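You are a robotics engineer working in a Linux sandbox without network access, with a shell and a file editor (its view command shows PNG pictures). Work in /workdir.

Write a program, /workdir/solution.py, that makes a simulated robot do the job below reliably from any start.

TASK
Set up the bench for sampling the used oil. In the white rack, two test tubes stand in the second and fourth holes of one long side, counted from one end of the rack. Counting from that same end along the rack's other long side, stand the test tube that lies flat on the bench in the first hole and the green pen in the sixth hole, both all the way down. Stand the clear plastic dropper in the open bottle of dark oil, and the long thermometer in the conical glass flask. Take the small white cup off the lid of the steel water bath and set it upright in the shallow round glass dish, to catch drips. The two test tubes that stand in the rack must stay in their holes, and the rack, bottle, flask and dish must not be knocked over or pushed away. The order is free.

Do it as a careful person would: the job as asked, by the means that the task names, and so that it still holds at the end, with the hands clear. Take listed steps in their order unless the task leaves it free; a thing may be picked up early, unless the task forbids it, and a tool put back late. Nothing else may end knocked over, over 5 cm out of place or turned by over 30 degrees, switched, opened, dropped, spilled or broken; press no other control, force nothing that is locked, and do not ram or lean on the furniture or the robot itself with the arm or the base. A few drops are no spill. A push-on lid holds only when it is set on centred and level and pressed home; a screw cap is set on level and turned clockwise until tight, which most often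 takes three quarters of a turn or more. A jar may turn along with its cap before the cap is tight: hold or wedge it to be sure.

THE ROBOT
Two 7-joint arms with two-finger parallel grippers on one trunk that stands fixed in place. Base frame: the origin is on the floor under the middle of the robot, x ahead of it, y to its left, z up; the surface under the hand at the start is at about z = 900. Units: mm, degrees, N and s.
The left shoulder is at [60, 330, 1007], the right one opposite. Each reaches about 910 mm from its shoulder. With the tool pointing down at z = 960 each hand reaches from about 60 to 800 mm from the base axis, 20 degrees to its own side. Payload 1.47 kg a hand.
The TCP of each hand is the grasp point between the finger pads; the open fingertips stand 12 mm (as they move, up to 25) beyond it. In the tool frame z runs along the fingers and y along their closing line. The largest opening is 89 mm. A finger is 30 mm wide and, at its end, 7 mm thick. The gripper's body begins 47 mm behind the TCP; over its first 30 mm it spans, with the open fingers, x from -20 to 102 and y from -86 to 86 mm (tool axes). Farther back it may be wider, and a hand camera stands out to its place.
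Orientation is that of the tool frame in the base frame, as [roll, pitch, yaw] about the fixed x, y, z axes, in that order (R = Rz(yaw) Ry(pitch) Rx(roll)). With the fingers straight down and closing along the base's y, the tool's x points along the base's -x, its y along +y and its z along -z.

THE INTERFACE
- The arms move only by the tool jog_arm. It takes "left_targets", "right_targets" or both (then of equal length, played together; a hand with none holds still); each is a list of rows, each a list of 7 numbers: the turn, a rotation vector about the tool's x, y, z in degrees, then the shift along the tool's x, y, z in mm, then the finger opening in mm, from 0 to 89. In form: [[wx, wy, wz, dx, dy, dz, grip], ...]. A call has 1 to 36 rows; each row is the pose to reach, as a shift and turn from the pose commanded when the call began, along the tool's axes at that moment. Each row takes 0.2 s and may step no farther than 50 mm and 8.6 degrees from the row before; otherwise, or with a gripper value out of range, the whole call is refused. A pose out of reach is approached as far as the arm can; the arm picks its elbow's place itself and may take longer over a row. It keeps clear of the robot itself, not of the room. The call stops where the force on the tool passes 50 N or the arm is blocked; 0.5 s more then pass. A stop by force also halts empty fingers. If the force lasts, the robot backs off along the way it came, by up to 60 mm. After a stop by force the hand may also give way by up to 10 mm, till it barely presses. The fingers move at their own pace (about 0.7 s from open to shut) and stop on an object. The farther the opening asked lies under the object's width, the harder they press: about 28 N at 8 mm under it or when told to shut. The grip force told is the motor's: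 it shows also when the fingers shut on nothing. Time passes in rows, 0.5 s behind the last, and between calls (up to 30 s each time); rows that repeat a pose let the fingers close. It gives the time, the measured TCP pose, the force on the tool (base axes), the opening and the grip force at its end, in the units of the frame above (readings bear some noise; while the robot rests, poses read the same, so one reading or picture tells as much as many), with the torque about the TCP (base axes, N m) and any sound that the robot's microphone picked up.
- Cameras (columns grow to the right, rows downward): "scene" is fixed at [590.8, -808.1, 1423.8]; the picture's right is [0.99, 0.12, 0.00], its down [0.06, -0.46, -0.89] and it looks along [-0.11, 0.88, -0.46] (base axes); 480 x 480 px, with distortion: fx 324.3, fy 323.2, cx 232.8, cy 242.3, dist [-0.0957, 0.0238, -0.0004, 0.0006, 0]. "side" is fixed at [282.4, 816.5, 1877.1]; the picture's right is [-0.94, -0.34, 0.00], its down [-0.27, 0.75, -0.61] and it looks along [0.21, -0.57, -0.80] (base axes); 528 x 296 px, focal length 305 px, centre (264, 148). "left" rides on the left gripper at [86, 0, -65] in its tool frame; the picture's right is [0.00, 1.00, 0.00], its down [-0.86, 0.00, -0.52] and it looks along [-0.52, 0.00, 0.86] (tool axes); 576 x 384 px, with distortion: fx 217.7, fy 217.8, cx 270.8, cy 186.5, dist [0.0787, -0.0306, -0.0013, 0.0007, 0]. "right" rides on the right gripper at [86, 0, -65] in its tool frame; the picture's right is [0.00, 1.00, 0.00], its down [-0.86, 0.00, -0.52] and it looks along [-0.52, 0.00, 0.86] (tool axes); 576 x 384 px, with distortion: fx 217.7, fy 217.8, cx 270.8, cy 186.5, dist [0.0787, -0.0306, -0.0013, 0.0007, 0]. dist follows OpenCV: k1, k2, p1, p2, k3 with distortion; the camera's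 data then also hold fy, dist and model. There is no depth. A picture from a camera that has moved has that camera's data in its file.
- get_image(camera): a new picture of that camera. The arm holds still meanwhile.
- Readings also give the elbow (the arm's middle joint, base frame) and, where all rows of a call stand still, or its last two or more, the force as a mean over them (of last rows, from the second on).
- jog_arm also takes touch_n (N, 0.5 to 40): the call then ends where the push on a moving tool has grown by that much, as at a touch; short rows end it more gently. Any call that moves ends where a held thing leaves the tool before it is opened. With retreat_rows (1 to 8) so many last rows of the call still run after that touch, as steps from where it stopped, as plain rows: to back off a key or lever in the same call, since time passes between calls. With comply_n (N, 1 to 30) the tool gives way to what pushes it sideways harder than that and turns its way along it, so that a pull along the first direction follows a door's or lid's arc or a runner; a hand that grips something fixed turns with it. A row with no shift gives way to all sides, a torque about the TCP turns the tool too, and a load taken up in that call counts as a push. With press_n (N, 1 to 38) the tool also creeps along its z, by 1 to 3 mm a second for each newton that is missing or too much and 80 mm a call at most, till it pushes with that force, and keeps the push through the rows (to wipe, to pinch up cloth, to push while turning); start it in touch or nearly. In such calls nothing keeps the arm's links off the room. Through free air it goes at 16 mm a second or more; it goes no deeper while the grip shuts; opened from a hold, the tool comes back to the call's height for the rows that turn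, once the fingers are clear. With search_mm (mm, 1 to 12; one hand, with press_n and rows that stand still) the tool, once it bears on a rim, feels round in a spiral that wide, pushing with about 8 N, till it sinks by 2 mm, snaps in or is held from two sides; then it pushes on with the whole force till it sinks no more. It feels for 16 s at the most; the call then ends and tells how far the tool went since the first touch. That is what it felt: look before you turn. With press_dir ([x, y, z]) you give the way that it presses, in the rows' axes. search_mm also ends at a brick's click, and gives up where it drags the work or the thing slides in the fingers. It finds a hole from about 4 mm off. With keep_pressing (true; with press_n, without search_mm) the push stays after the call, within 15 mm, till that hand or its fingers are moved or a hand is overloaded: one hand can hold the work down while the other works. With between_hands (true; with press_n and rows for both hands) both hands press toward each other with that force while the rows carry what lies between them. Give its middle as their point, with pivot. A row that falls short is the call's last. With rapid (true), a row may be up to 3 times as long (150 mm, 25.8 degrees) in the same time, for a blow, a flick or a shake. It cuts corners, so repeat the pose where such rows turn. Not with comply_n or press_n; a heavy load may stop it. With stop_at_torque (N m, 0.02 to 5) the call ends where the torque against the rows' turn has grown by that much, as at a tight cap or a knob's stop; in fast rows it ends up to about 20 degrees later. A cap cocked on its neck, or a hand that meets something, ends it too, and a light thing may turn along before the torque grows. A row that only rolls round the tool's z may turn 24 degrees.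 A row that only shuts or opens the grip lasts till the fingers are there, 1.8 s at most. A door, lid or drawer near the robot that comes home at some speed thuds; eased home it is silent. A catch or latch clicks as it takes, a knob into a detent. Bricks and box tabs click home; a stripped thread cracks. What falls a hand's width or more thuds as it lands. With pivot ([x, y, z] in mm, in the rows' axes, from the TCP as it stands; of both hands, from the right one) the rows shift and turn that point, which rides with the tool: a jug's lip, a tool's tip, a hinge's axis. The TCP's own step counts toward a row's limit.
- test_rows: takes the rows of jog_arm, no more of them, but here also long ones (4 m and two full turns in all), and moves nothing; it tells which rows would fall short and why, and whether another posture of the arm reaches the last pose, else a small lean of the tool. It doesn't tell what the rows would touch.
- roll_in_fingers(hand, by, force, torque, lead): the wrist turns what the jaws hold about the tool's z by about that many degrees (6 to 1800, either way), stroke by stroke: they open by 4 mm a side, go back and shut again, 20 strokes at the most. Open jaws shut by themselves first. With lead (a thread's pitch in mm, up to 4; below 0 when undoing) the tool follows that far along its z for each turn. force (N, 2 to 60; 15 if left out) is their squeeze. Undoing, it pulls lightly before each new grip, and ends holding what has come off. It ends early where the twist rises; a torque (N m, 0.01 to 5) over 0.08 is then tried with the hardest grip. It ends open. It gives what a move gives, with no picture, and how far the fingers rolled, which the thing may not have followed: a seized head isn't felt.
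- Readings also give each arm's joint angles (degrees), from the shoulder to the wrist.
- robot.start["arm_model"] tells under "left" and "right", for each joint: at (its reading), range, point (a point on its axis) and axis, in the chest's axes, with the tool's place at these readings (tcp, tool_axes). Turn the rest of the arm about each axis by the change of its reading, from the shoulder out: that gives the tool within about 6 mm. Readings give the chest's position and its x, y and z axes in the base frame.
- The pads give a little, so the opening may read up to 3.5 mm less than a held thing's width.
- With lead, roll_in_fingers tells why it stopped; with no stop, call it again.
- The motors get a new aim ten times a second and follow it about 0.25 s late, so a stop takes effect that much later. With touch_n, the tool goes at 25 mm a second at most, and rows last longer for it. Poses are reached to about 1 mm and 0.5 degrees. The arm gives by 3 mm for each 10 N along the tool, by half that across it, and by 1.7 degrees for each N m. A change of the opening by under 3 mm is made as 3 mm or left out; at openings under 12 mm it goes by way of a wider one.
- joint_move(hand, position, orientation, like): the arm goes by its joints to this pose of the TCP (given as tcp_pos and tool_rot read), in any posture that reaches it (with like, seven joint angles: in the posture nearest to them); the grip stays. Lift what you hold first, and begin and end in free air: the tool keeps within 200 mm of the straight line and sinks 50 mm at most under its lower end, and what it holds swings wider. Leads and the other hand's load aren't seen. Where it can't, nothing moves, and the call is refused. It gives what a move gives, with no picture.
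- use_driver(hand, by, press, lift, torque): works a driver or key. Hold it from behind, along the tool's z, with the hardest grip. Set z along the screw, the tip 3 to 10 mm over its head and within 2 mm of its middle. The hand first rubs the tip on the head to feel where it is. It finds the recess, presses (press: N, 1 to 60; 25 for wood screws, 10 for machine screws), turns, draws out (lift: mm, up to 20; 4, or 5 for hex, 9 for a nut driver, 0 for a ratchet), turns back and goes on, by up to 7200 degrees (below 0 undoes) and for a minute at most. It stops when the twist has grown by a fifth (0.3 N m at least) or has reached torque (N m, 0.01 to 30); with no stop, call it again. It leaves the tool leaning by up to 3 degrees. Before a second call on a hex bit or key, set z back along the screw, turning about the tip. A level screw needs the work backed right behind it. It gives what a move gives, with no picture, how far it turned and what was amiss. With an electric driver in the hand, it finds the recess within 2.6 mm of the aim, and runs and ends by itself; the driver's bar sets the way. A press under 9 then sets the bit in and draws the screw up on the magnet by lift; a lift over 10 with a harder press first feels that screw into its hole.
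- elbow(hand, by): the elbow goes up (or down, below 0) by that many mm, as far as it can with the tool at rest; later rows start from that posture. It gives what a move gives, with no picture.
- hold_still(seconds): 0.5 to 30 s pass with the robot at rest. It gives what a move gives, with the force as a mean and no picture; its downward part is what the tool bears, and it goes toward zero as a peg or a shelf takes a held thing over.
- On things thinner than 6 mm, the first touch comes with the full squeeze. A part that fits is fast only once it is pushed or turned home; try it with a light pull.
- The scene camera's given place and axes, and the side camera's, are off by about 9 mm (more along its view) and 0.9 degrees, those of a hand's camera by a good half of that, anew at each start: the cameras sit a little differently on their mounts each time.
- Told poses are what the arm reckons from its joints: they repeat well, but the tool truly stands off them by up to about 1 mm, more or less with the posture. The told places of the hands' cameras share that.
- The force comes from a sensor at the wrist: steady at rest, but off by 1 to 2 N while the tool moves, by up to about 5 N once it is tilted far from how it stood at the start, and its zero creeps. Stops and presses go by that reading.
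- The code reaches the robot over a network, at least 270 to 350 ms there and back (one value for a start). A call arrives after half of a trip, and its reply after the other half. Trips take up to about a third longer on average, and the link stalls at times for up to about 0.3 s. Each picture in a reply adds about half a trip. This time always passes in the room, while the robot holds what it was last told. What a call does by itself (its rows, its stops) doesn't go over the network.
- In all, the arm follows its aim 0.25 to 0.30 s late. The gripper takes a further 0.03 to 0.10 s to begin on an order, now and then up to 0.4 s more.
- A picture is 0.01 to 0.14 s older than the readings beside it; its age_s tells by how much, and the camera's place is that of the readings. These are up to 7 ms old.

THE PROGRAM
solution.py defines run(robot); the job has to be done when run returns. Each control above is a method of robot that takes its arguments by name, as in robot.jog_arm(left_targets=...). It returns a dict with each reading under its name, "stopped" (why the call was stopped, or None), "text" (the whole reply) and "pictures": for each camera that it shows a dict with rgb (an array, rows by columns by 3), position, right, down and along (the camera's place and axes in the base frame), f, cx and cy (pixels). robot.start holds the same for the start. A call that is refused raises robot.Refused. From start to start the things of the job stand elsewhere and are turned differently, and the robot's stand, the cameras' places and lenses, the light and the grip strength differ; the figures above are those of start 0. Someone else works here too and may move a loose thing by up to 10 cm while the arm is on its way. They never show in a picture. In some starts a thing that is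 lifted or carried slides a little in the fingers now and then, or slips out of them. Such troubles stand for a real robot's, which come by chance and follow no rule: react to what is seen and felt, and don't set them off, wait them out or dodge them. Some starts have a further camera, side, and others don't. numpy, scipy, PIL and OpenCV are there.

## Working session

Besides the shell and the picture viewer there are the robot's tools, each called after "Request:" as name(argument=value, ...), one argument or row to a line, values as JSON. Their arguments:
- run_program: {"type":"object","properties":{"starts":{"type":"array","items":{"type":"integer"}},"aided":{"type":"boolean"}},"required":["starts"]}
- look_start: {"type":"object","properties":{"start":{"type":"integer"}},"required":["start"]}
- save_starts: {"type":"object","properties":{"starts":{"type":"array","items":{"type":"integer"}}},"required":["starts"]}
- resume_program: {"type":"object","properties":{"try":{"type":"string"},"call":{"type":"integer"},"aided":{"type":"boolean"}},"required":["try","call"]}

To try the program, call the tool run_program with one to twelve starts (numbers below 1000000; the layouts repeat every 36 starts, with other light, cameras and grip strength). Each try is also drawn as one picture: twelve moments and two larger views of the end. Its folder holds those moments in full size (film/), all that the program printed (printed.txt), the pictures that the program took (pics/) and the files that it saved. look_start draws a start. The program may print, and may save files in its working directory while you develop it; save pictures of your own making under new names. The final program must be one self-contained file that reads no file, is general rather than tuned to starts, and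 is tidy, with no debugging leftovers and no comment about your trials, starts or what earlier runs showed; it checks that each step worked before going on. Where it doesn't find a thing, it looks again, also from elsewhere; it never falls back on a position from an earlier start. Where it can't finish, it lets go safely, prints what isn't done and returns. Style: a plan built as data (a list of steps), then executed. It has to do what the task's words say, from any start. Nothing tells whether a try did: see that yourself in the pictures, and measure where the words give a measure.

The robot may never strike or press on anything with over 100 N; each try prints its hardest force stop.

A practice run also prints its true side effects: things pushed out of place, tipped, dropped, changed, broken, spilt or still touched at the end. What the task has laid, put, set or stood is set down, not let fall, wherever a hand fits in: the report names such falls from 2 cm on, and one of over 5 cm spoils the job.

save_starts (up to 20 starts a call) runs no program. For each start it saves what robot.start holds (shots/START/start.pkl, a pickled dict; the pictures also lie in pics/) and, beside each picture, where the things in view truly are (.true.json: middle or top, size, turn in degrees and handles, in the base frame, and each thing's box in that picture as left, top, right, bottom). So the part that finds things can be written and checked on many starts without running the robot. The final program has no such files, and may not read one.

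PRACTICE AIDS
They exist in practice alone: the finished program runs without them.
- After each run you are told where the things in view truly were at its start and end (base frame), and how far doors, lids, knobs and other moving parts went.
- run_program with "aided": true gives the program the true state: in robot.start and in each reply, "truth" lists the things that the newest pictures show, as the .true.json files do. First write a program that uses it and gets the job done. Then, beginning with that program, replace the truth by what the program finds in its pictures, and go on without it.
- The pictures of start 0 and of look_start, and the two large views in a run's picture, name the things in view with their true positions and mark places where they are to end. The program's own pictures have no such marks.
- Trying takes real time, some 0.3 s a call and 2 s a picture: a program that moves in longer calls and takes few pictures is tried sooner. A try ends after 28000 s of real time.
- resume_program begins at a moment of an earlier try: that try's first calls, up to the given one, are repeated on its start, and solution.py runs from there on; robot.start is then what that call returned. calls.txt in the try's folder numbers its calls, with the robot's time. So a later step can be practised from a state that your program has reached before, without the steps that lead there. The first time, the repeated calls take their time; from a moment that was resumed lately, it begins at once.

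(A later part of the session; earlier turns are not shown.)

Request:
run_program(
  starts=[100,115,130,159],
  aided=true,
)

```text
start 100: the program ran to its end; ended at 384 s after 172 calls; force stops 0; side effects: none; picture: runs/009_start100/film.png
truly, at the start (base frame, mm): pen middle [460.0, -45.0, 905.0], turned -85.0 degrees; rk top [653.0, -248.0, 904.0], turned -19.0 degrees; dropper middle [418.0, -398.0, 907.0], turned -157.0 degrees; used engine oil bottle middle [569.0, -383.0, 966.0], turned -144.0 degrees; lab thermometer middle [360.0, -111.0, 905.0], turned -98.0 degrees; conical flask middle [915.0, -214.0, 972.0], turned 102.0 degrees; test tube middle [400.0, 125.0, 908.0], turned -112.0 degrees; rk top [510.0, -199.0, 904.0], turned -19.0 degrees; small white cup middle [570.0, 635.0, 1198.0], turned -90.0 degrees; petri dish middle [525.0, 134.0, 907.0], turned 169.0 degrees; test tube middle [545.0, -180.0, 979.0], turned -145.0 degrees; test tube middle [602.0, -200.0, 979.0], turned -145.0 degrees; test tube rack middle [587.0, -208.0, 937.0], turned -19.0 degrees
truly, at the end (base frame, mm): pen middle [528.0, -3.0, 906.0], turned -71.0 degrees; rk top [653.0, -248.0, 904.0], turned -19.0 degrees; dropper middle [565.0, -384.0, 981.0], turned -12.0 degrees; used engine oil bottle middle [569.0, -383.0, 966.0], turned -144.0 degrees; lab thermometer middle [926.0, -212.0, 1053.0], turned 9.0 degrees; conical flask middle [915.0, -214.0, 972.0], turned 102.0 degrees; test tube middle [507.0, -200.0, 979.0], turned 173.0 degrees; rk top [510.0, -199.0, 904.0], turned -19.0 degrees; small white cup middle [525.0, 134.0, 915.0], turned -121.0 degrees; petri dish middle [525.0, 134.0, 907.0], turned 169.0 degrees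; test tube middle [545.0, -180.0, 979.0], turned -145.0 degrees; test tube middle [602.0, -200.0, 979.0], turned -145.0 degrees; test tube rack middle [587.0, -208.0, 937.0], turned -19.0 degrees; warming bath return hose middle [673.0, 330.0, 1283.0]
truly, parts that move: centrifuge speed knob turns from 0 (shut) to 270 (open) degrees: 0 at the start, 0 to 0 on the way, 0 at the end; centrifuge lid turns from 0 (shut) to 100 (open) degrees: -0 at the start, -0 to -0 on the way, -0 at the end; centrifuge power button slides from 0 (shut) to 2 (open) mm: -0 at the start, -0 to -0 on the way, -0 at the end; rotameter valve turns from 0 (shut) to 270 (open) degrees: 0 at the start, 0 to 0 on the way, 0 at the end; warming bath switch turns from -10 (shut) to 10 (open) degrees: 10 at the start, 10 to 10 on the way, 10 at the end; centre boss thumb screw turns from 0 (shut) to 180 (open) degrees: -0 at the start, -0 to -0 on the way, -0 at the end; lower boss wing screw turns from 0 (shut) to 180 (open) degrees: 0 at the start, 0 to 0 on the way, 0 at the end; upper boss wing screw turns from 0 (shut) to 180 (open) degrees: 0 at the start, 0 to 0 on the way, 0 at the end
test tube 20 left Grasp(grip=122, pitch=0, camera_at_foot=False, roll=0.0)
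test tube left to go [-0.4 -1.  -1.1] [-1.6  0.   6.1]
 t 131.2 184
pen 25 right Grasp(grip=114, pitch=25, camera_at_foot=False, roll=0.0)
SETBACK pen Setback the fingers missed the pen
 t 161.8 219
shift 44.35186821959246 right Grasp(grip=111.6, pitch=0, camera_at_foot=True, roll=0) Rod(foot=array([ 459. , -392.5,  906.5]), axis=array([-0., -1.,  0.]))
dropper 26 right Grasp(grip=137, pitch=25, camera_at_foot=False, roll=0.0)
  refused joint_move it found no way there; nothing moved
dropper left to go [ 0.5 -0.9 -3.6] [-0.7 -0.1  2.7]
 t 251.4 352
cup left -30
cup width 29.0
cup left to go [ 0.1 -1.1  1.4] [-0.6 -0.4  1.6]
 t 306.6 415
thermometer 29 right Grasp(grip=195, pitch=12, camera_at_foot=False, roll=0.0)
thermometer left to go [-0.8  0.4  0.9] [-0.9  0.4  0.3]
 t 371.4 502
real 519 in calls 486

start 115: the program ran to its end; ended at 304 s after 155 calls; force stops 0; side effects: none; picture: runs/009_start115/film.png
truly, at the start (base frame, mm): pen middle [648.0, -206.0, 905.0], turned 111.0 degrees; rk top [902.0, -199.0, 904.0], turned -40.0 degrees; dropper middle [555.0, -172.0, 907.0], turned -107.0 degrees; used engine oil bottle middle [651.0, -340.0, 966.0], turned 135.0 degrees; lab thermometer middle [461.0, -239.0, 905.0], turned -87.0 degrees; conical flask middle [803.0, -331.0, 972.0], turned 116.0 degrees; test tube middle [640.0, 3.0, 908.0], turned -73.0 degrees; rk top [787.0, -101.0, 904.0], turned -40.0 degrees; small white cup middle [669.0, 635.0, 1198.0], turned -90.0 degrees; petri dish middle [545.0, 163.0, 907.0], turned 33.0 degrees; test tube middle [826.0, -97.0, 979.0], turned -166.0 degrees; test tube middle [872.0, -136.0, 979.0], turned -166.0 degrees
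truly, at the end (base frame, mm): pen middle [669.0, 12.0, 905.0], turned 0.0 degrees; rk top [902.0, -199.0, 904.0], turned -40.0 degrees; dropper middle [648.0, -338.0, 981.0], turned -19.0 degrees; used engine oil bottle middle [651.0, -340.0, 966.0], turned 135.0 degrees; lab thermometer middle [792.0, -333.0, 1054.0], turned -168.0 degrees; conical flask middle [803.0, -331.0, 972.0], turned 116.0 degrees; test tube middle [789.0, -100.0, 979.0], turned 46.0 degrees; rk top [787.0, -101.0, 904.0], turned -40.0 degrees; small white cup middle [545.0, 166.0, 915.0], turned -152.0 degrees; petri dish middle [546.0, 163.0, 907.0], turned 33.0 degrees; test tube middle [826.0, -97.0, 979.0], turned -166.0 degrees; test tube middle [872.0, -136.0, 979.0], turned -166.0 degrees
truly, parts that move: centrifuge speed knob turns from 0 (shut) to 270 (open) degrees: 0 at the start, 0 to 0 on the way, 0 at the end; centrifuge lid turns from 0 (shut) to 100 (open) degrees: -0 at the start, -0 to -0 on the way, -0 at the end; centrifuge power button slides from 0 (shut) to 2 (open) mm: -0 at the start, -0 to -0 on the way, -0 at the end; rotameter valve turns from 0 (shut) to 270 (open) degrees: 0 at the start, 0 to 0 on the way, 0 at the end; warming bath socket flap turns from 0 (shut) to 115 (open) degrees: 28.3 at the start, 28.3 to 28.3 on the way, 28.3 at the end; air pump knob turns from 0 (shut) to 270 (open) degrees: 0 at the start, 0 to 0 on the way, 0 at the end; centre boss thumb screw turns from 0 (shut) to 180 (open) degrees: -0 at the start, -0 to -0 on the way, -0 at the end; upper boss thumb screw turns from 0 (shut) to 180 (open) degrees: -0 at the start, -0 to -0 on the way, -0 at the end
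test tube 16 right Grasp(grip=122, pitch=0, camera_at_foot=False, roll=0.0)
test tube left to go [ 0.8 -0.2  0.5] [ 2.3  1.8 -0.3]
 t 99.3 150
shift 35.11940247416939 right Grasp(grip=71.0, pitch=0, camera_at_foot=True, roll=0) Rod(foot=array([680.,  10., 905.]), axis=array([-1.,  0.,  0.]))
pen 18 right Grasp(grip=114, pitch=25, camera_at_foot=False, roll=0.0)
SETBACK pen Setback the fingers missed the pen
 t 153.2 217
dropper 19 right Grasp(grip=137, pitch=0, camera_at_foot=False, roll=0.0)
dropper left to go [ 0.2  0.4 -3.1] [ 1.5  1.9 -0.4]
 t 194.6 280
cup left 45
cup width 29.1
cup left to go [0.  0.6 0.6] [-0.9 -0.3  0.6]
 t 240.5 345
thermometer 16 right Grasp(grip=175, pitch=0, camera_at_foot=False, roll=0.0)
thermometer left to go [-0.7  0.2  0.6] [1.7 1.5 0.5]
 t 290.2 405
real 423 in calls 406

start 130: the program ran to its end; ended at 393 s after 185 calls; force stops 0; side effects: none; picture: runs/009_start130/film.png
truly, at the start (base frame, mm): pen middle [728.0, -44.0, 905.0], turned 173.0 degrees; rk top [771.0, 54.0, 904.0], turned -76.0 degrees; dropper middle [460.0, -171.0, 907.0], turned -145.0 degrees; used engine oil bottle middle [718.0, -131.0, 966.0], turned -18.0 degrees; lab thermometer middle [431.0, 46.0, 905.0], turned 92.0 degrees; conical flask middle [950.0, -232.0, 972.0], turned -108.0 degrees; test tube middle [507.0, 206.0, 908.0], turned 71.0 degrees; rk top [736.0, 200.0, 904.0], turned -76.0 degrees; small white cup middle [620.0, 685.0, 1198.0], turned -90.0 degrees; petri dish middle [436.0, 417.0, 907.0], turned -123.0 degrees; test tube middle [770.0, 181.0, 979.0], turned 158.0 degrees; test tube middle [784.0, 123.0, 979.0], turned 158.0 degrees; steel bath lid middle [615.0, 510.0, 1207.0], turned -90.0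 degrees; warming bath return hose middle [723.0, 380.0, 1283.0]
truly, at the end (base frame, mm): pen middle [764.0, 56.0, 974.0], turned -2.0 degrees; rk top [772.0, 54.0, 904.0], turned -76.0 degrees; dropper middle [497.0, -200.0, 907.0], turned -163.0 degrees; used engine oil bottle middle [718.0, -131.0, 966.0], turned -18.0 degrees; lab thermometer middle [939.0, -234.0, 1047.0], turned -175.0 degrees; conical flask middle [950.0, -232.0, 972.0], turned -108.0 degrees; test tube middle [731.0, 197.0, 979.0], turned -154.0 degrees; rk top [736.0, 200.0, 904.0], turned -76.0 degrees; small white cup middle [434.0, 416.0, 915.0], turned 147.0 degrees; petri dish middle [436.0, 417.0, 907.0], turned -123.0 degrees; test tube middle [771.0, 181.0, 979.0], turned 158.0 degrees; test tube middle [785.0, 122.0, 979.0], turned 158.0 degrees; steel bath lid middle [615.0, 510.0, 1207.0], turned -90.0 degrees; warming bath return hose middle [723.0, 380.0, 1283.0]; test tube rack middle [769.0, 131.0, 937.0], turned -76.0 degrees
truly, parts that move: centrifuge speed knob turns from 0 (shut) to 270 (open) degrees: 0 at the start, 0 to 0 on the way, 0 at the end; centrifuge lid turns from 0 (shut) to 100 (open) degrees: -0 at the start, -0 to -0 on the way, -0 at the end; rotameter valve turns from 0 (shut) to 270 (open) degrees: 0 at the start, 0 to 0 on the way, 0 at the end; warming bath socket flap turns from 0 (shut) to 115 (open) degrees: 28.3 at the start, 28.3 to 28.3 on the way, 28.3 at the end; warming bath switch turns from -10 (shut) to 10 (open) degrees: 10 at the start, 10 to 10 on the way, 10 at the end; lower boss wing screw turns from 0 (shut) to 180 (open) degrees: 0 at the start, 0 to 0 on the way, 0 at the end; centre boss wing screw turns from 0 (shut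) to 180 (open) degrees: 0 at the start, 0 to 0 on the way, 0 at the end; lower boss thumb screw turns from 0 (shut) to 180 (open) degrees: -0 at the start, -0 to -0 on the way, -0 at the end
shift 42.18676857266588 right Grasp(grip=75.0, pitch=-20, camera_at_foot=False, roll=0) Rod(foot=array([521.5 ,  55.05, 908.2 ]), axis=array([0.5 , 0.87, 0.  ]))
test tube 28 left Grasp(grip=122, pitch=0, camera_at_foot=False, roll=0.0)
test tube left to go [-0.  -0.3 65.8] [-0.3  0.1 -0.5]
 t 156.5 225
shift 34.327754166172056 right Grasp(grip=42.6, pitch=-20, camera_at_foot=False, roll=0) Rod(foot=array([ 609., -191.,  905.]), axis=array([0., 1., 0.]))
pen 15 right Grasp(grip=114, pitch=12, camera_at_foot=False, roll=0.0)
pen left to go [-0.3  1.3 -0.3] [-0.1 -0.1  0. ]
 t 233.3 327
dropper 15 right Grasp(grip=137, pitch=12, camera_at_foot=False, roll=0.0)
  refused joint_move it found no way there; nothing moved
  refused joint_move it found no way there; nothing moved
dropper left to go [ -1.1   0.8 118.6] [-0.1  0.1  0.3]
 t 280.8 382
cup left 45
cup width 29.2
cup left to go [ 0.1  0.  -0.2] [-0.2  0.1 -0.4]
 t 320.3 429
thermometer 28 right Grasp(grip=195, pitch=24, camera_at_foot=False, roll=0.0)
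thermometer left to go [-0.1 -0.   2.1] [-0.2  0.1  0.7]
 t 378.3 499
real 520 in calls 488

start 159: the program ran to its end; ended at 362 s after 175 calls; force stops 0; side effects: none; picture: runs/009_start159/film.png
truly, at the start (base frame, mm): pen middle [532.0, 110.0, 905.0], turned 176.0 degrees; rk top [685.0, 473.0, 904.0], turned -74.0 degrees; dropper middle [602.0, 163.0, 907.0], turned -36.0 degrees; used engine oil bottle middle [637.0, 344.0, 966.0], turned 145.0 degrees; lab thermometer middle [332.0, 292.0, 905.0], turned 180.0 degrees; conical flask middle [801.0, 110.0, 972.0], turned 91.0 degrees; test tube middle [530.0, 526.0, 908.0], turned -49.0 degrees; rk top [645.0, 618.0, 904.0], turned -74.0 degrees; small white cup middle [60.0, 816.0, 1198.0], turned -45.0 degrees; petri dish middle [66.0, 542.0, 907.0], turned 82.0 degrees; test tube middle [680.0, 600.0, 979.0], turned 160.0 degrees; test tube middle [696.0, 542.0, 979.0], turned 160.0 degrees; warming bath return hose middle [348.0, 674.0, 1283.0]; steel bath lid middle [180.0, 689.0, 1207.0], turned -45.0 degrees
truly, at the end (base frame, mm): pen middle [677.0, 476.0, 973.0], turned -34.0 degrees; rk top [685.0, 473.0, 904.0], turned -74.0 degrees; dropper middle [636.0, 346.0, 981.0], turned -68.0 degrees; used engine oil bottle middle [637.0, 344.0, 966.0], turned 145.0 degrees; lab thermometer middle [791.0, 111.0, 1054.0], turned 173.0 degrees; conical flask middle [801.0, 110.0, 972.0], turned 91.0 degrees; test tube middle [641.0, 614.0, 978.0], turned -136.0 degrees; rk top [645.0, 618.0, 904.0], turned -74.0 degrees; small white cup middle [64.0, 540.0, 915.0], turned 176.0 degrees; petri dish middle [66.0, 542.0, 907.0], turned 82.0 degrees; test tube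 middle [680.0, 600.0, 979.0], turned 160.0 degrees; test tube middle [696.0, 542.0, 979.0], turned 160.0 degrees; steel bath lid middle [180.0, 689.0, 1207.0], turned -45.0 degrees; air pump middle [-156.0, 840.0, 949.0], turned 30.0 degrees
truly, parts that move: centrifuge lid turns from 0 (shut) to 100 (open) degrees: -0 at the start, -0 to -0 on the way, -0 at the end; warming bath socket flap turns from 0 (shut) to 115 (open) degrees: 28.3 at the start, 28.3 to 28.3 on the way, 28.3 at the end; centrifuge speed knob turns from 0 (shut) to 270 (open) degrees: 0 at the start, 0 to 0 on the way, 0 at the end; spare socket flap turns from 0 (shut) to 115 (open) degrees: -0 at the start, -0 to -0 on the way, -0 at the end; centrifuge power button slides from 0 (shut) to 2 (open) mm: -0 at the start, -0 to -0 on the way, -0 at the end; rotameter valve turns from 0 (shut) to 270 (open) degrees: 0 at the start, 0 to 0 on the way, 0 at the end; warming bath switch turns from -10 (shut) to 10 (open) degrees: 10 at the start, 10 to 10 on the way, 10 at the end; centre boss thumb screw turns from 0 (shut) to 180 (open) degrees: -0 at the start, -0 to -0 on the way, -0 at the end
test tube 33 left Grasp(grip=122, pitch=0, camera_at_foot=False, roll=0.0)
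test tube left to go [ 0.3 -0.5 -2.6] [-2.3 -0.4  0.9]
 t 150.0 222
pen 26 left Grasp(grip=114, pitch=25, camera_at_foot=False, roll=0.0)
  refused joint_move it found no way there; nothing moved
pen left to go [ 0.2 -0.1 -0.5] [-0.7 -0.1  1.4]
 t 194.8 285
dropper 24 left Grasp(grip=137, pitch=25, camera_at_foot=False, roll=0.0)
dropper left to go [-0.3 -0.4 -3.9] [0.  0.5 1.7]
 t 239.1 351
cup left 45
cup width 29.2
cup left to go [-0.3 -0.1 -1. ] [0.5 0.2 0.3]
 t 282.5 401
thermometer 31 left Grasp(grip=175, pitch=0, camera_at_foot=False, roll=0.0)
thermometer left to go [-0.5  0.3 -0.4] [-0.4  0.4  0.9]
 t 334.2 465
real 497 in calls 472
```

```bash
cd /workdir; ls; wc -l parts/* dev/*; cat parts/p0_head.py parts/p1_kin.py parts/p2_space.py
```

```text
dev
parts
pics
runs
shots
solution.py
start0
      11 parts/p0_head.py
     148 parts/p1_kin.py
     245 parts/p2_space.py
     199 parts/p3_view.py
     127 parts/p4_calib.py
     133 parts/p5_things.py
     201 parts/p6_ways.py
     127 parts/p7_arms.py
     267 parts/p9_work.py
       0 dev/__pycache__
   21500 dev/a.png
      75 dev/aid.py
   20203 dev/b.png
   11834 dev/c.png
       1 dev/dr.sh
      31 dev/dry.py
      18 dev/dv.py
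      27 dev/e1.py
      22 dev/e2.py
      39 dev/e3.py
      20 dev/e4.py
      64 dev/ex.py
      39 dev/k0.py
     406 dev/layouts.pkl
      33 dev/lg.py
       4 dev/lib.py
       0 dev/m0.pkl
      15 dev/mont.py
      55 dev/o1.txt
      58 dev/o2.txt
       7 dev/sh.py
       9 dev/t1.py
       7 dev/t10.py
       4 dev/t11.py
       9 dev/t12.py
      24 dev/t13.py
      22 dev/t14.py
      17 dev/t15.py
      16 dev/t16.py
      13 dev/t17.py
       8 dev/t18.py
       9 dev/t2.py
      12 dev/t3.py
      25 dev/t4.py
      19 dev/t5.py
      17 dev/t6.py
       4 dev/t7.py
       4 dev/t8.py
      25 dev/t9.py
      10 dev/tab.py
      40 dev/tab2.py
      25 dev/truthy.py
      49 dev/vw.py
   56277 total
import warnings
from dataclasses import dataclass
from functools import lru_cache
from itertools import product

import cv2
import numpy as np
from scipy import ndimage
from scipy.optimize import least_squares
from scipy.spatial.transform import Rotation

# ---------------------------------------------------------------- geometry and kinematics

UP = np.array([0.0, 0.0, 1.0])
HANDS = ('left', 'right')
OTHER = {'left': 'right', 'right': 'left'}
SHOULDER = {'left': np.array([60.0, 330.0, 1007.0]), 'right': np.array([60.0, -330.0, 1007.0])}
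LINKS = ((0, 0, 0), (-90, 0, 0), (90, 0, 293), (90, 52.5, 0), (90, 77.5, 342.5), (90, 0, 0), (-90, 76, 97))
FLANGE_TO_TCP = 149.8
JOINT_SIGN = {'left': np.array([-1, 1, -1, -1, -1, 1, -1.0]), 'right': np.array([1, 1, 1, -1, 1, 1, 1.0])}
JOINT_ZERO = np.array([0, 0, 0, 180, 0, 0, 0.0])
JOINT_LOW = np.array([-175, -116, -175, 24, -175, -95, -175.0])
JOINT_HIGH = np.array([175, 118, 175, 165, 175, 178, 175.0])


def unit(v):
    v = np.asarray(v, float)
    return v / np.maximum(np.linalg.norm(v, axis=-1, keepdims=True), 1e-12)


def heading(degrees):
    a = np.radians(degrees)
    return np.stack([np.cos(a), np.sin(a), np.zeros_like(a)], -1)


def bearing(v):
    return float(np.degrees(np.arctan2(v[1], v[0])))


def wrap(degrees):
    return (np.asarray(degrees) + 180.0) % 360.0 - 180.0


def turn(axis, degrees):
    return Rotation.from_rotvec(unit(axis) * np.radians(degrees)).as_matrix()


def pose(rotation, position):
    m = np.eye(4)
    m[:3, :3], m[:3, 3] = rotation, position
    return m


def tool_axes(x, z):
    return np.stack([x, np.cross(z, x), z], 1)


def shifted(m, by):
    return pose(m[:3, :3], m[:3, 3] + by)


def apply(m, points):
    return np.asarray(points, float) @ m[:3, :3].T + m[:3, 3]


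def pose_gap(a, b):
    """Distance and angle between two poses."""
    angle = Rotation.from_matrix(a[:3, :3].T @ b[:3, :3]).magnitude()
    return float(np.linalg.norm(a[:3, 3] - b[:3, 3])), float(np.degrees(angle))


def link_matrix(index, theta):
    alpha, a, d = LINKS[index]
    ca, sa = np.cos(np.radians(alpha)), np.sin(np.radians(alpha))
    c, s = np.cos(theta), np.sin(theta)
    m = np.zeros(np.shape(theta) + (4, 4))
    m[..., 0, 0], m[..., 0, 1], m[..., 0, 3] = c, -s, a
    m[..., 1, 0], m[..., 1, 1], m[..., 1, 2], m[..., 1, 3] = s * ca, c * ca, -sa, -sa * d
    m[..., 2, 0], m[..., 2, 1], m[..., 2, 2], m[..., 2, 3] = s * sa, c * sa, ca, ca * d
    m[..., 3, 3] = 1.0
    return m


def link_frames(hand, joints):
    """Frames of the seven links and of the tool, for joint readings of shape (..., 7)."""
    theta = np.radians(np.asarray(joints, float) * JOINT_SIGN[hand] + JOINT_ZERO)
    m = pose(np.eye(3), SHOULDER[hand])
    frames = []
    for i in range(7):
        m = m @ link_matrix(i, theta[..., i])
        frames.append(m)
    frames.append(m @ pose(np.eye(3), [0, 0, FLANGE_TO_TCP]))
    return np.stack(frames, -3)


def postures(hand, tool, step=4.0):
    """All postures that put the tool at this pose, sampled along the last joint."""
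    t7 = np.radians(np.arange(-174.0, 174.1, step))
    f6 = tool @ pose(np.eye(3), [0, 0, -FLANGE_TO_TCP]) @ np.linalg.inv(link_matrix(6, t7))
    u6 = np.einsum('nji,nj->ni', f6[:, :3, :3], SHOULDER[hand] - f6[:, :3, 3])
    upper, fore = np.array([-52.5, -293.0]), np.array([77.5, -342.5])
    lu, lf = np.linalg.norm(upper), np.linalg.norm(fore)
    cosine = (lu ** 2 + lf ** 2 - (u6 ** 2).sum(1)) / (2 * lu * lf)
    start = np.arctan2(upper[1], upper[0])
    t4 = np.arccos(np.clip(cosine, -1, 1)) + start - np.arctan2(fore[1], fore[0])
    ax, az = lu * np.cos(start - t4) - fore[0], fore[1] - lu * np.sin(start - t4)
    sine = az / np.maximum(np.hypot(u6[:, 0], u6[:, 1]), 1e-9)
    ok = (np.abs(cosine) < 1) & (np.abs(sine) < 1)
    if not ok.any():
        return np.zeros((0, 7))
    t7, f6, u6, t4, ax, sine = (x[ok] for x in (t7, f6, u6, t4, ax, sine))
    found = []
    for branch in (np.arcsin(sine), np.pi - np.arcsin(sine)):
        t6 = branch - np.arctan2(u6[:, 1], u6[:, 0])
        t5 = np.arctan2(0 * ax, ax) - np.arctan2(-u6[:, 2], np.cos(t6) * u6[:, 0] - np.sin(t6) * u6[:, 1])
        r = f6[:, :3, :3] @ (link_matrix(3, t4) @ link_matrix(4, t5) @ link_matrix(5, t6))[:, :3, :3].swapaxes(1, 2)
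        t1, t3 = np.arctan2(r[:, 1, 2], r[:, 0, 2]), np.arctan2(r[:, 2, 1], -r[:, 2, 0])
        t2 = np.arccos(np.clip(r[:, 2, 2], -1, 1))
        found.append(np.stack([t1, t2, t3, t4, t5, t6, t7], 1))
        found.append(np.stack([t1 + np.pi, -t2, t3 + np.pi, t4, t5, t6, t7], 1))
    joints = wrap((np.degrees(np.concatenate(found)) - JOINT_ZERO) * JOINT_SIGN[hand])
    return joints[joint_margin(joints) > 0]


def joint_margin(joints):
    return np.minimum(joints - JOINT_LOW, JOINT_HIGH - joints).min(-1)


def follow(hand, joints, tools):
    """Least-motion tracking of tool poses from postures (n, 7): gives (n, poses, 7) and who kept up."""
    q = np.array(joints, float)
    track, ok = [], np.ones(len(q), bool)
    for tool in tools:
        for _ in range(4):
            f = link_frames(hand, q)
            tcp = f[:, 7, :3, 3]
            spin = Rotation.from_matrix(tool[:3, :3] @ f[:, 7, :3, :3].swapaxes(1, 2)).as_rotvec()
            miss = np.concatenate([tool[:3, 3] - tcp, 300 * spin], 1)
            axes = f[:, :7, :3, 2] * JOINT_SIGN[hand][:, None]
            jac = np.concatenate([np.cross(axes, tcp[:, None] - f[:, :7, :3, 3]), 300 * axes], 2)
            gain = np.linalg.solve(jac.swapaxes(1, 2) @ jac + 25 * np.eye(6), miss[..., None])
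            q = q + np.clip(np.degrees(jac @ gain)[..., 0], -12, 12)
        ok &= (np.linalg.norm(miss, axis=1) < 1.0) & (joint_margin(q) > 0)
        track.append(q)
    return np.stack(track, 1), ok


def between(a, b, mm=25.0, degrees=6.0):
    """Poses on the straight way from a (left out) to b."""
    distance, angle = pose_gap(a, b)
    n = max(1, int(np.ceil(max(distance / mm, angle / degrees))))
    spin = Rotation.from_matrix(a[:3, :3].T @ b[:3, :3]).as_rotvec()
    return [pose(a[:3, :3] @ Rotation.from_rotvec(spin * k / n).as_matrix(),
                 a[:3, 3] + (b[:3, 3] - a[:3, 3]) * k / n) for k in range(1, n + 1)]


def along(corners, mm=25.0, degrees=6.0):
    """Poses on the straight ways from corner to corner, the first one included."""
    return [corners[0]] + [p for a, b in zip(corners, corners[1:]) for p in between(a, b, mm, degrees)]
# ---------------------------------------------------------------- what the arms must keep clear of

def beads(a, b, radius, end_radius=None, spacing=0.6):
    """Spheres (x, y, z, r) strung from a to b."""
    end_radius = radius if end_radius is None else end_radius
    n = 1 + int(np.ceil(np.linalg.norm(np.subtract(b, a)) / (spacing * min(radius, end_radius))))
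    return np.linspace([*a, radius], [*b, end_radius], n)


ARM_SPHERES = (
    (0, beads((0, 0, -260), (0, 0, 0), 58, spacing=1.0)),
    (1, np.concatenate([beads((0, 0, 0), (0, 0, 80), 54), beads((0, 0, 80), (0, -120, 65), 54),
                        beads((0, -130, 0), (0, -200, 0), 50)])),
    (2, beads((0, 0, -80), (52, 0, 0), 52)),
    (3, np.concatenate([beads((0, 0, 0), (0, 0, 85), 50), beads((0, 0, 85), (77, -80, 80), 48),
                        beads((77, -100, 0), (77, -200, 0), 45)])),
    (4, np.concatenate([beads((0, 0, -130), (0, 50, -50), 42), beads((0, 50, -50), (0, 50, 0), 43)])),
    (5, np.concatenate([beads((0, 0, 0), (76, -15, 0), 45), beads((76, -15, 0), (76, 85, 0), 41),
                        [[45, 35, 0, 40]]])),
)
LINK_SPHERES = {'right': ARM_SPHERES,
                'left': tuple((i, s * ([1, 1, -1, 1] if i % 2 else [1, -1, 1, 1])) for i, s in ARM_SPHERES)}


def fingertip(opening):
    """How far the fingertips stand beyond the TCP."""
    return 25.3 - 13.1 * (abs(opening - 20.0) / 69.0) ** 2.2


BODY_SPHERES = np.concatenate([
    beads((0, -29, -68), (0, 29, -68), 24), beads((0, -23, -95), (0, 23, -95), 31),
    beads((0, -15, -125), (0, 15, -125), 38), beads((40, 0, -130), (90, 0, -90), 11, spacing=1.5),
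    [[95, 0, -82, 26], [-43, 0, -100, 27], [0, 45, -160, 15], [0, -45, -160, 15]]])


@lru_cache(maxsize=None)
def hand_spheres(opening):
    """The gripper with its camera and fingers, in the tool frame."""
    parts = [BODY_SPHERES]
    half, tip = opening / 2, fingertip(opening)
    for side in (-1, 1):
        parts += [beads((-11, side * (half + 3.5), tip - 4), (11, side * (half + 3.5), tip - 4), 4, spacing=2)]
        parts += [beads((x, side * (half + 7), tip - 17), (x, side * (half + 8), tip - 48), 8, spacing=1.4)
                  for x in (-7, 7)]
        parts += [beads((0, side * (half + 15), tip - 56), (0, side * (48 + 0.55 * half), -50), 15, spacing=1.2),
                  [[0, side * (42 + 0.3 * half), -66, 16]]]
    return np.concatenate(parts)


def arm_spheres(hand, joints):
    """Spheres of the arm's links for postures (n, 7), shape (n, m, 4), and the tool poses."""
    frames = link_frames(hand, joints)
    return np.concatenate([placed(frames[:, i], s) for i, s in LINK_SPHERES[hand]], 1), frames[:, 7]


def placed(frames, spheres):
    """Spheres carried by frames (n, 4, 4)."""
    out = np.empty((len(frames), len(spheres), 4))
    out[..., :3] = spheres[:, :3] @ frames[:, :3, :3].swapaxes(1, 2) + frames[:, None, :3, 3]
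    out[..., 3] = spheres[:, 3]
    return out


class Box:
    def __init__(self, frame, low, high):
        self.inverse = np.linalg.inv(frame)
        self.middle, self.half = np.add(high, low) / 2, np.subtract(high, low) / 2

    def distance(self, points):
        d = np.abs(apply(self.inverse, points) - self.middle) - self.half
        return np.linalg.norm(np.maximum(d, 0), axis=-1) + np.minimum(d.max(-1), 0)


class Capsule:
    def __init__(self, a, b, radius):
        self.a, self.span, self.radius = np.array(a, float), np.subtract(b, a), radius

    def distance(self, points):
        d = points - self.a
        t = np.clip(d @ self.span / max(self.span @ self.span, 1e-9), 0, 1)
        return np.linalg.norm(d - t[..., None] * self.span, axis=-1) - self.radius


class Column:
    """An upright cylinder."""

    def __init__(self, centre, radius, top):
        self.centre, self.radius, self.top = np.array(centre[:2], float), radius, top

    def distance(self, points):
        side = np.linalg.norm(points[..., :2] - self.centre, axis=-1) - self.radius
        above = points[..., 2] - self.top
        return np.hypot(np.maximum(side, 0), np.maximum(above, 0)) + np.minimum(np.maximum(side, above), 0)


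def gap(spheres, solids):
    """Least distance from each set of spheres (..., m, 4) to the solids."""
    least = np.full(spheres.shape[:-2], 1e3)
    points = np.ascontiguousarray(spheres[..., :3])
    for solid in solids:
        least = np.minimum(least, (solid.distance(points) - spheres[..., 3]).min(-1))
    return least


def mutual_gap(a, b):
    """Least distance between sets of spheres (n, i, 4) and (n, j, 4) or (j, 4)."""
    pa, pb = a[..., :3], b[..., :3]
    square = (pa ** 2).sum(-1)[..., :, None] + (pb ** 2).sum(-1)[..., None, :] - 2 * pa @ pb.swapaxes(-1, -2)
    return (np.sqrt(np.maximum(square, 0)) - a[..., :, None, 3] - b[..., None, :, 3]).min((-1, -2))


TRUNK = [Box(np.eye(4), (-140, -440, 0), (170, 440, 745)), Capsule((-60, 0, 740), (-60, 0, 1480), 40),
         Box(np.eye(4), (-130, -110, 1430), (30, 110, 1560))]
NEAR_SHOULDER = sum(len(s) for i, s in ARM_SPHERES if i <= 2)
BEYOND_ELBOW = sum(len(s) for i, s in ARM_SPHERES if i <= 3)
BASE_COLUMN = len(ARM_SPHERES[0][1])
JOINT_SWEEP = np.array([12, 12, 8, 9, 4, 5, 2.5])  # about how many mm the hand moves for a degree of each joint
EASY_POSTURE = np.array([25, 5, 0, 85, 0, 50, 0])
EASY_RANGE = np.array([75, 55, 70, 70, 100, 100, 150])
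LINK_ROOM = 18.0


class Space:
    """The room as one arm meets it, with a given opening and load."""

    def __init__(self, hand, solids, other_arm, opening, load=None):
        self.hand, self.solids, self.other_arm = hand, list(solids) + TRUNK, other_arm
        self.tool = hand_spheres(opening)
        if load is not None:
            self.tool = np.concatenate([self.tool, load])

    def tool_gap(self, tools):
        return gap(placed(np.reshape(tools, (-1, 4, 4)), self.tool), self.solids)

    def link_gap(self, joints):
        links, tools = arm_spheres(self.hand, np.reshape(joints, (-1, 7)))
        tool = placed(tools, self.tool)
        moving = links[:, BASE_COLUMN:]
        own = mutual_gap(np.concatenate([links[:, BEYOND_ELBOW:], tool], 1), links[:, :NEAR_SHOULDER])
        own = np.minimum(own, mutual_gap(tool, links[:, NEAR_SHOULDER:BEYOND_ELBOW]))
        other = mutual_gap(np.concatenate([moving, tool], 1), self.other_arm)
        return np.minimum(gap(moving, self.solids), np.minimum(own + 10, other - 15))

    def gap(self, joints):
        joints = np.reshape(joints, (-1, 7))
        return np.minimum(self.link_gap(joints), self.tool_gap(link_frames(self.hand, joints)[:, 7]))

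    def route(self, start, goal, rng, margin=32.0):
        """Postures to pass on the way to the goal (grown from both ends, then shortened), or None."""
        ends = np.array([start, goal])
        end_room = self.gap(ends) - 4

        def free(a, b):
            way = np.linspace(a, b, 2 + int(sweep(b - a) / 30))
            for part in (way[2::6], way):
                needed = np.minimum((end_room + 0.06 * sweep(part[:, None] - ends)).min(1), margin)
                if len(part) and (self.gap(part) < needed).any():
                    return False
            return True

        def grow(tree, aim, longest):
            nodes, parents = tree
            near = int(np.argmin(sweep(np.array(nodes) - aim)))
            step = aim - nodes[near]
            new = nodes[near] + step * min(1.0, longest / max(sweep(step), 1e-6))
            if not free(nodes[near], new):
                return None
            nodes.append(new)
            parents.append(near)
            return new

        def branch(tree):
            nodes, parents = tree
            chain, i = [], len(nodes) - 1
            while i >= 0:
                chain.append(nodes[i])
                i = parents[i]
            return chain

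        def shorten(way):
            for _ in range(3):
                way = [p for a, b in zip(way, way[1:]) for p in (a, (a + b) / 2)] + [way[-1]]
                short, i = [way[0]], 0
                while i < len(way) - 1:
                    i = next((j for j in range(len(way) - 1, i + 1, -1) if free(way[i], way[j])), i + 1)
                    short.append(way[i])
                way = short
            return way

        if free(start, goal):
            return [goal]
        trees = [([start], [-1]), ([goal], [-1])]
        for k in range(1200):
            slack = 35 + k / 8
            aim = rng.uniform(np.maximum(ends.min(0) - slack, JOINT_LOW + 6), np.minimum(ends.max(0) + slack, JOINT_HIGH - 6))
            new = grow(trees[k % 2], aim, rng.uniform(200, 700))
            if new is not None and grow(trees[1 - k % 2], new, 1e9) is not None:
                return shorten(branch(trees[0])[::-1] + branch(trees[1])[1:])[1:]
        return None

    def best_posture(self, now, ways, shunned=()):
        """Of ways (cost, corners, ...) the cheapest that the arm can track: (cost, first posture, way), or None."""
        best = None
        for way in sorted(ways, key=lambda w: w[0]):
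            if best is not None and way[0] + 8 > best[0]:
                break
            corners = way[1]
            q = postures(self.hand, corners[0], 7.0)
            q = q[joint_margin(q) > 4]
            for bad in shunned:
                q = q[np.abs(q - bad).max(1) > 20]
            if not len(q):
                continue
            cost = way[0] + posture_cost(q, now)
            keep = np.argsort(cost)[:40]
            q, cost = q[keep], cost[keep]
            room, margin = self.link_gap(q), joint_margin(q)
            keep = np.argsort(cost + tightness(room, margin))[:14]
            keep = keep[room[keep] > LINK_ROOM]
            if not len(keep) or (best is not None and (cost + tightness(room, margin))[keep].min() > best[0]):
                continue
            q, cost, room, margin = q[keep], cost[keep], room[keep], margin[keep]
            if len(corners) > 1:
                track, ok = follow(self.hand, q, along(corners, 40.0, 10.0)[1:])
                room = np.minimum(room, self.link_gap(track).reshape(len(q), -1).min(1))
                margin = np.where(ok, np.minimum(margin, joint_margin(track).min(1)), -1.0)
            cost = np.where((room > LINK_ROOM) & (margin > 3), cost + tightness(room, margin), np.inf)
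            if np.isfinite(cost.min()) and (best is None or cost.min() < best[0]):
                best = float(cost.min()), q[cost.argmin()], way
        return best


def sweep(change):
    """Roughly how far the hand moves for a change of the joints."""
    return (np.abs(change) * JOINT_SWEEP).sum(-1)


def posture_cost(joints, now):
    """Grows with the way from the present posture and with how contorted the arm is."""
    contortion = np.maximum(np.abs(joints - EASY_POSTURE) - EASY_RANGE, 0).sum(-1)
    return sweep(joints - now) / 200 + contortion / 12


def tightness(room, margin):
    return 0.4 * np.maximum(65 - room, 0) + 0.6 * np.maximum(22 - margin, 0)wc: dev/__pycache__: Is a directory
```

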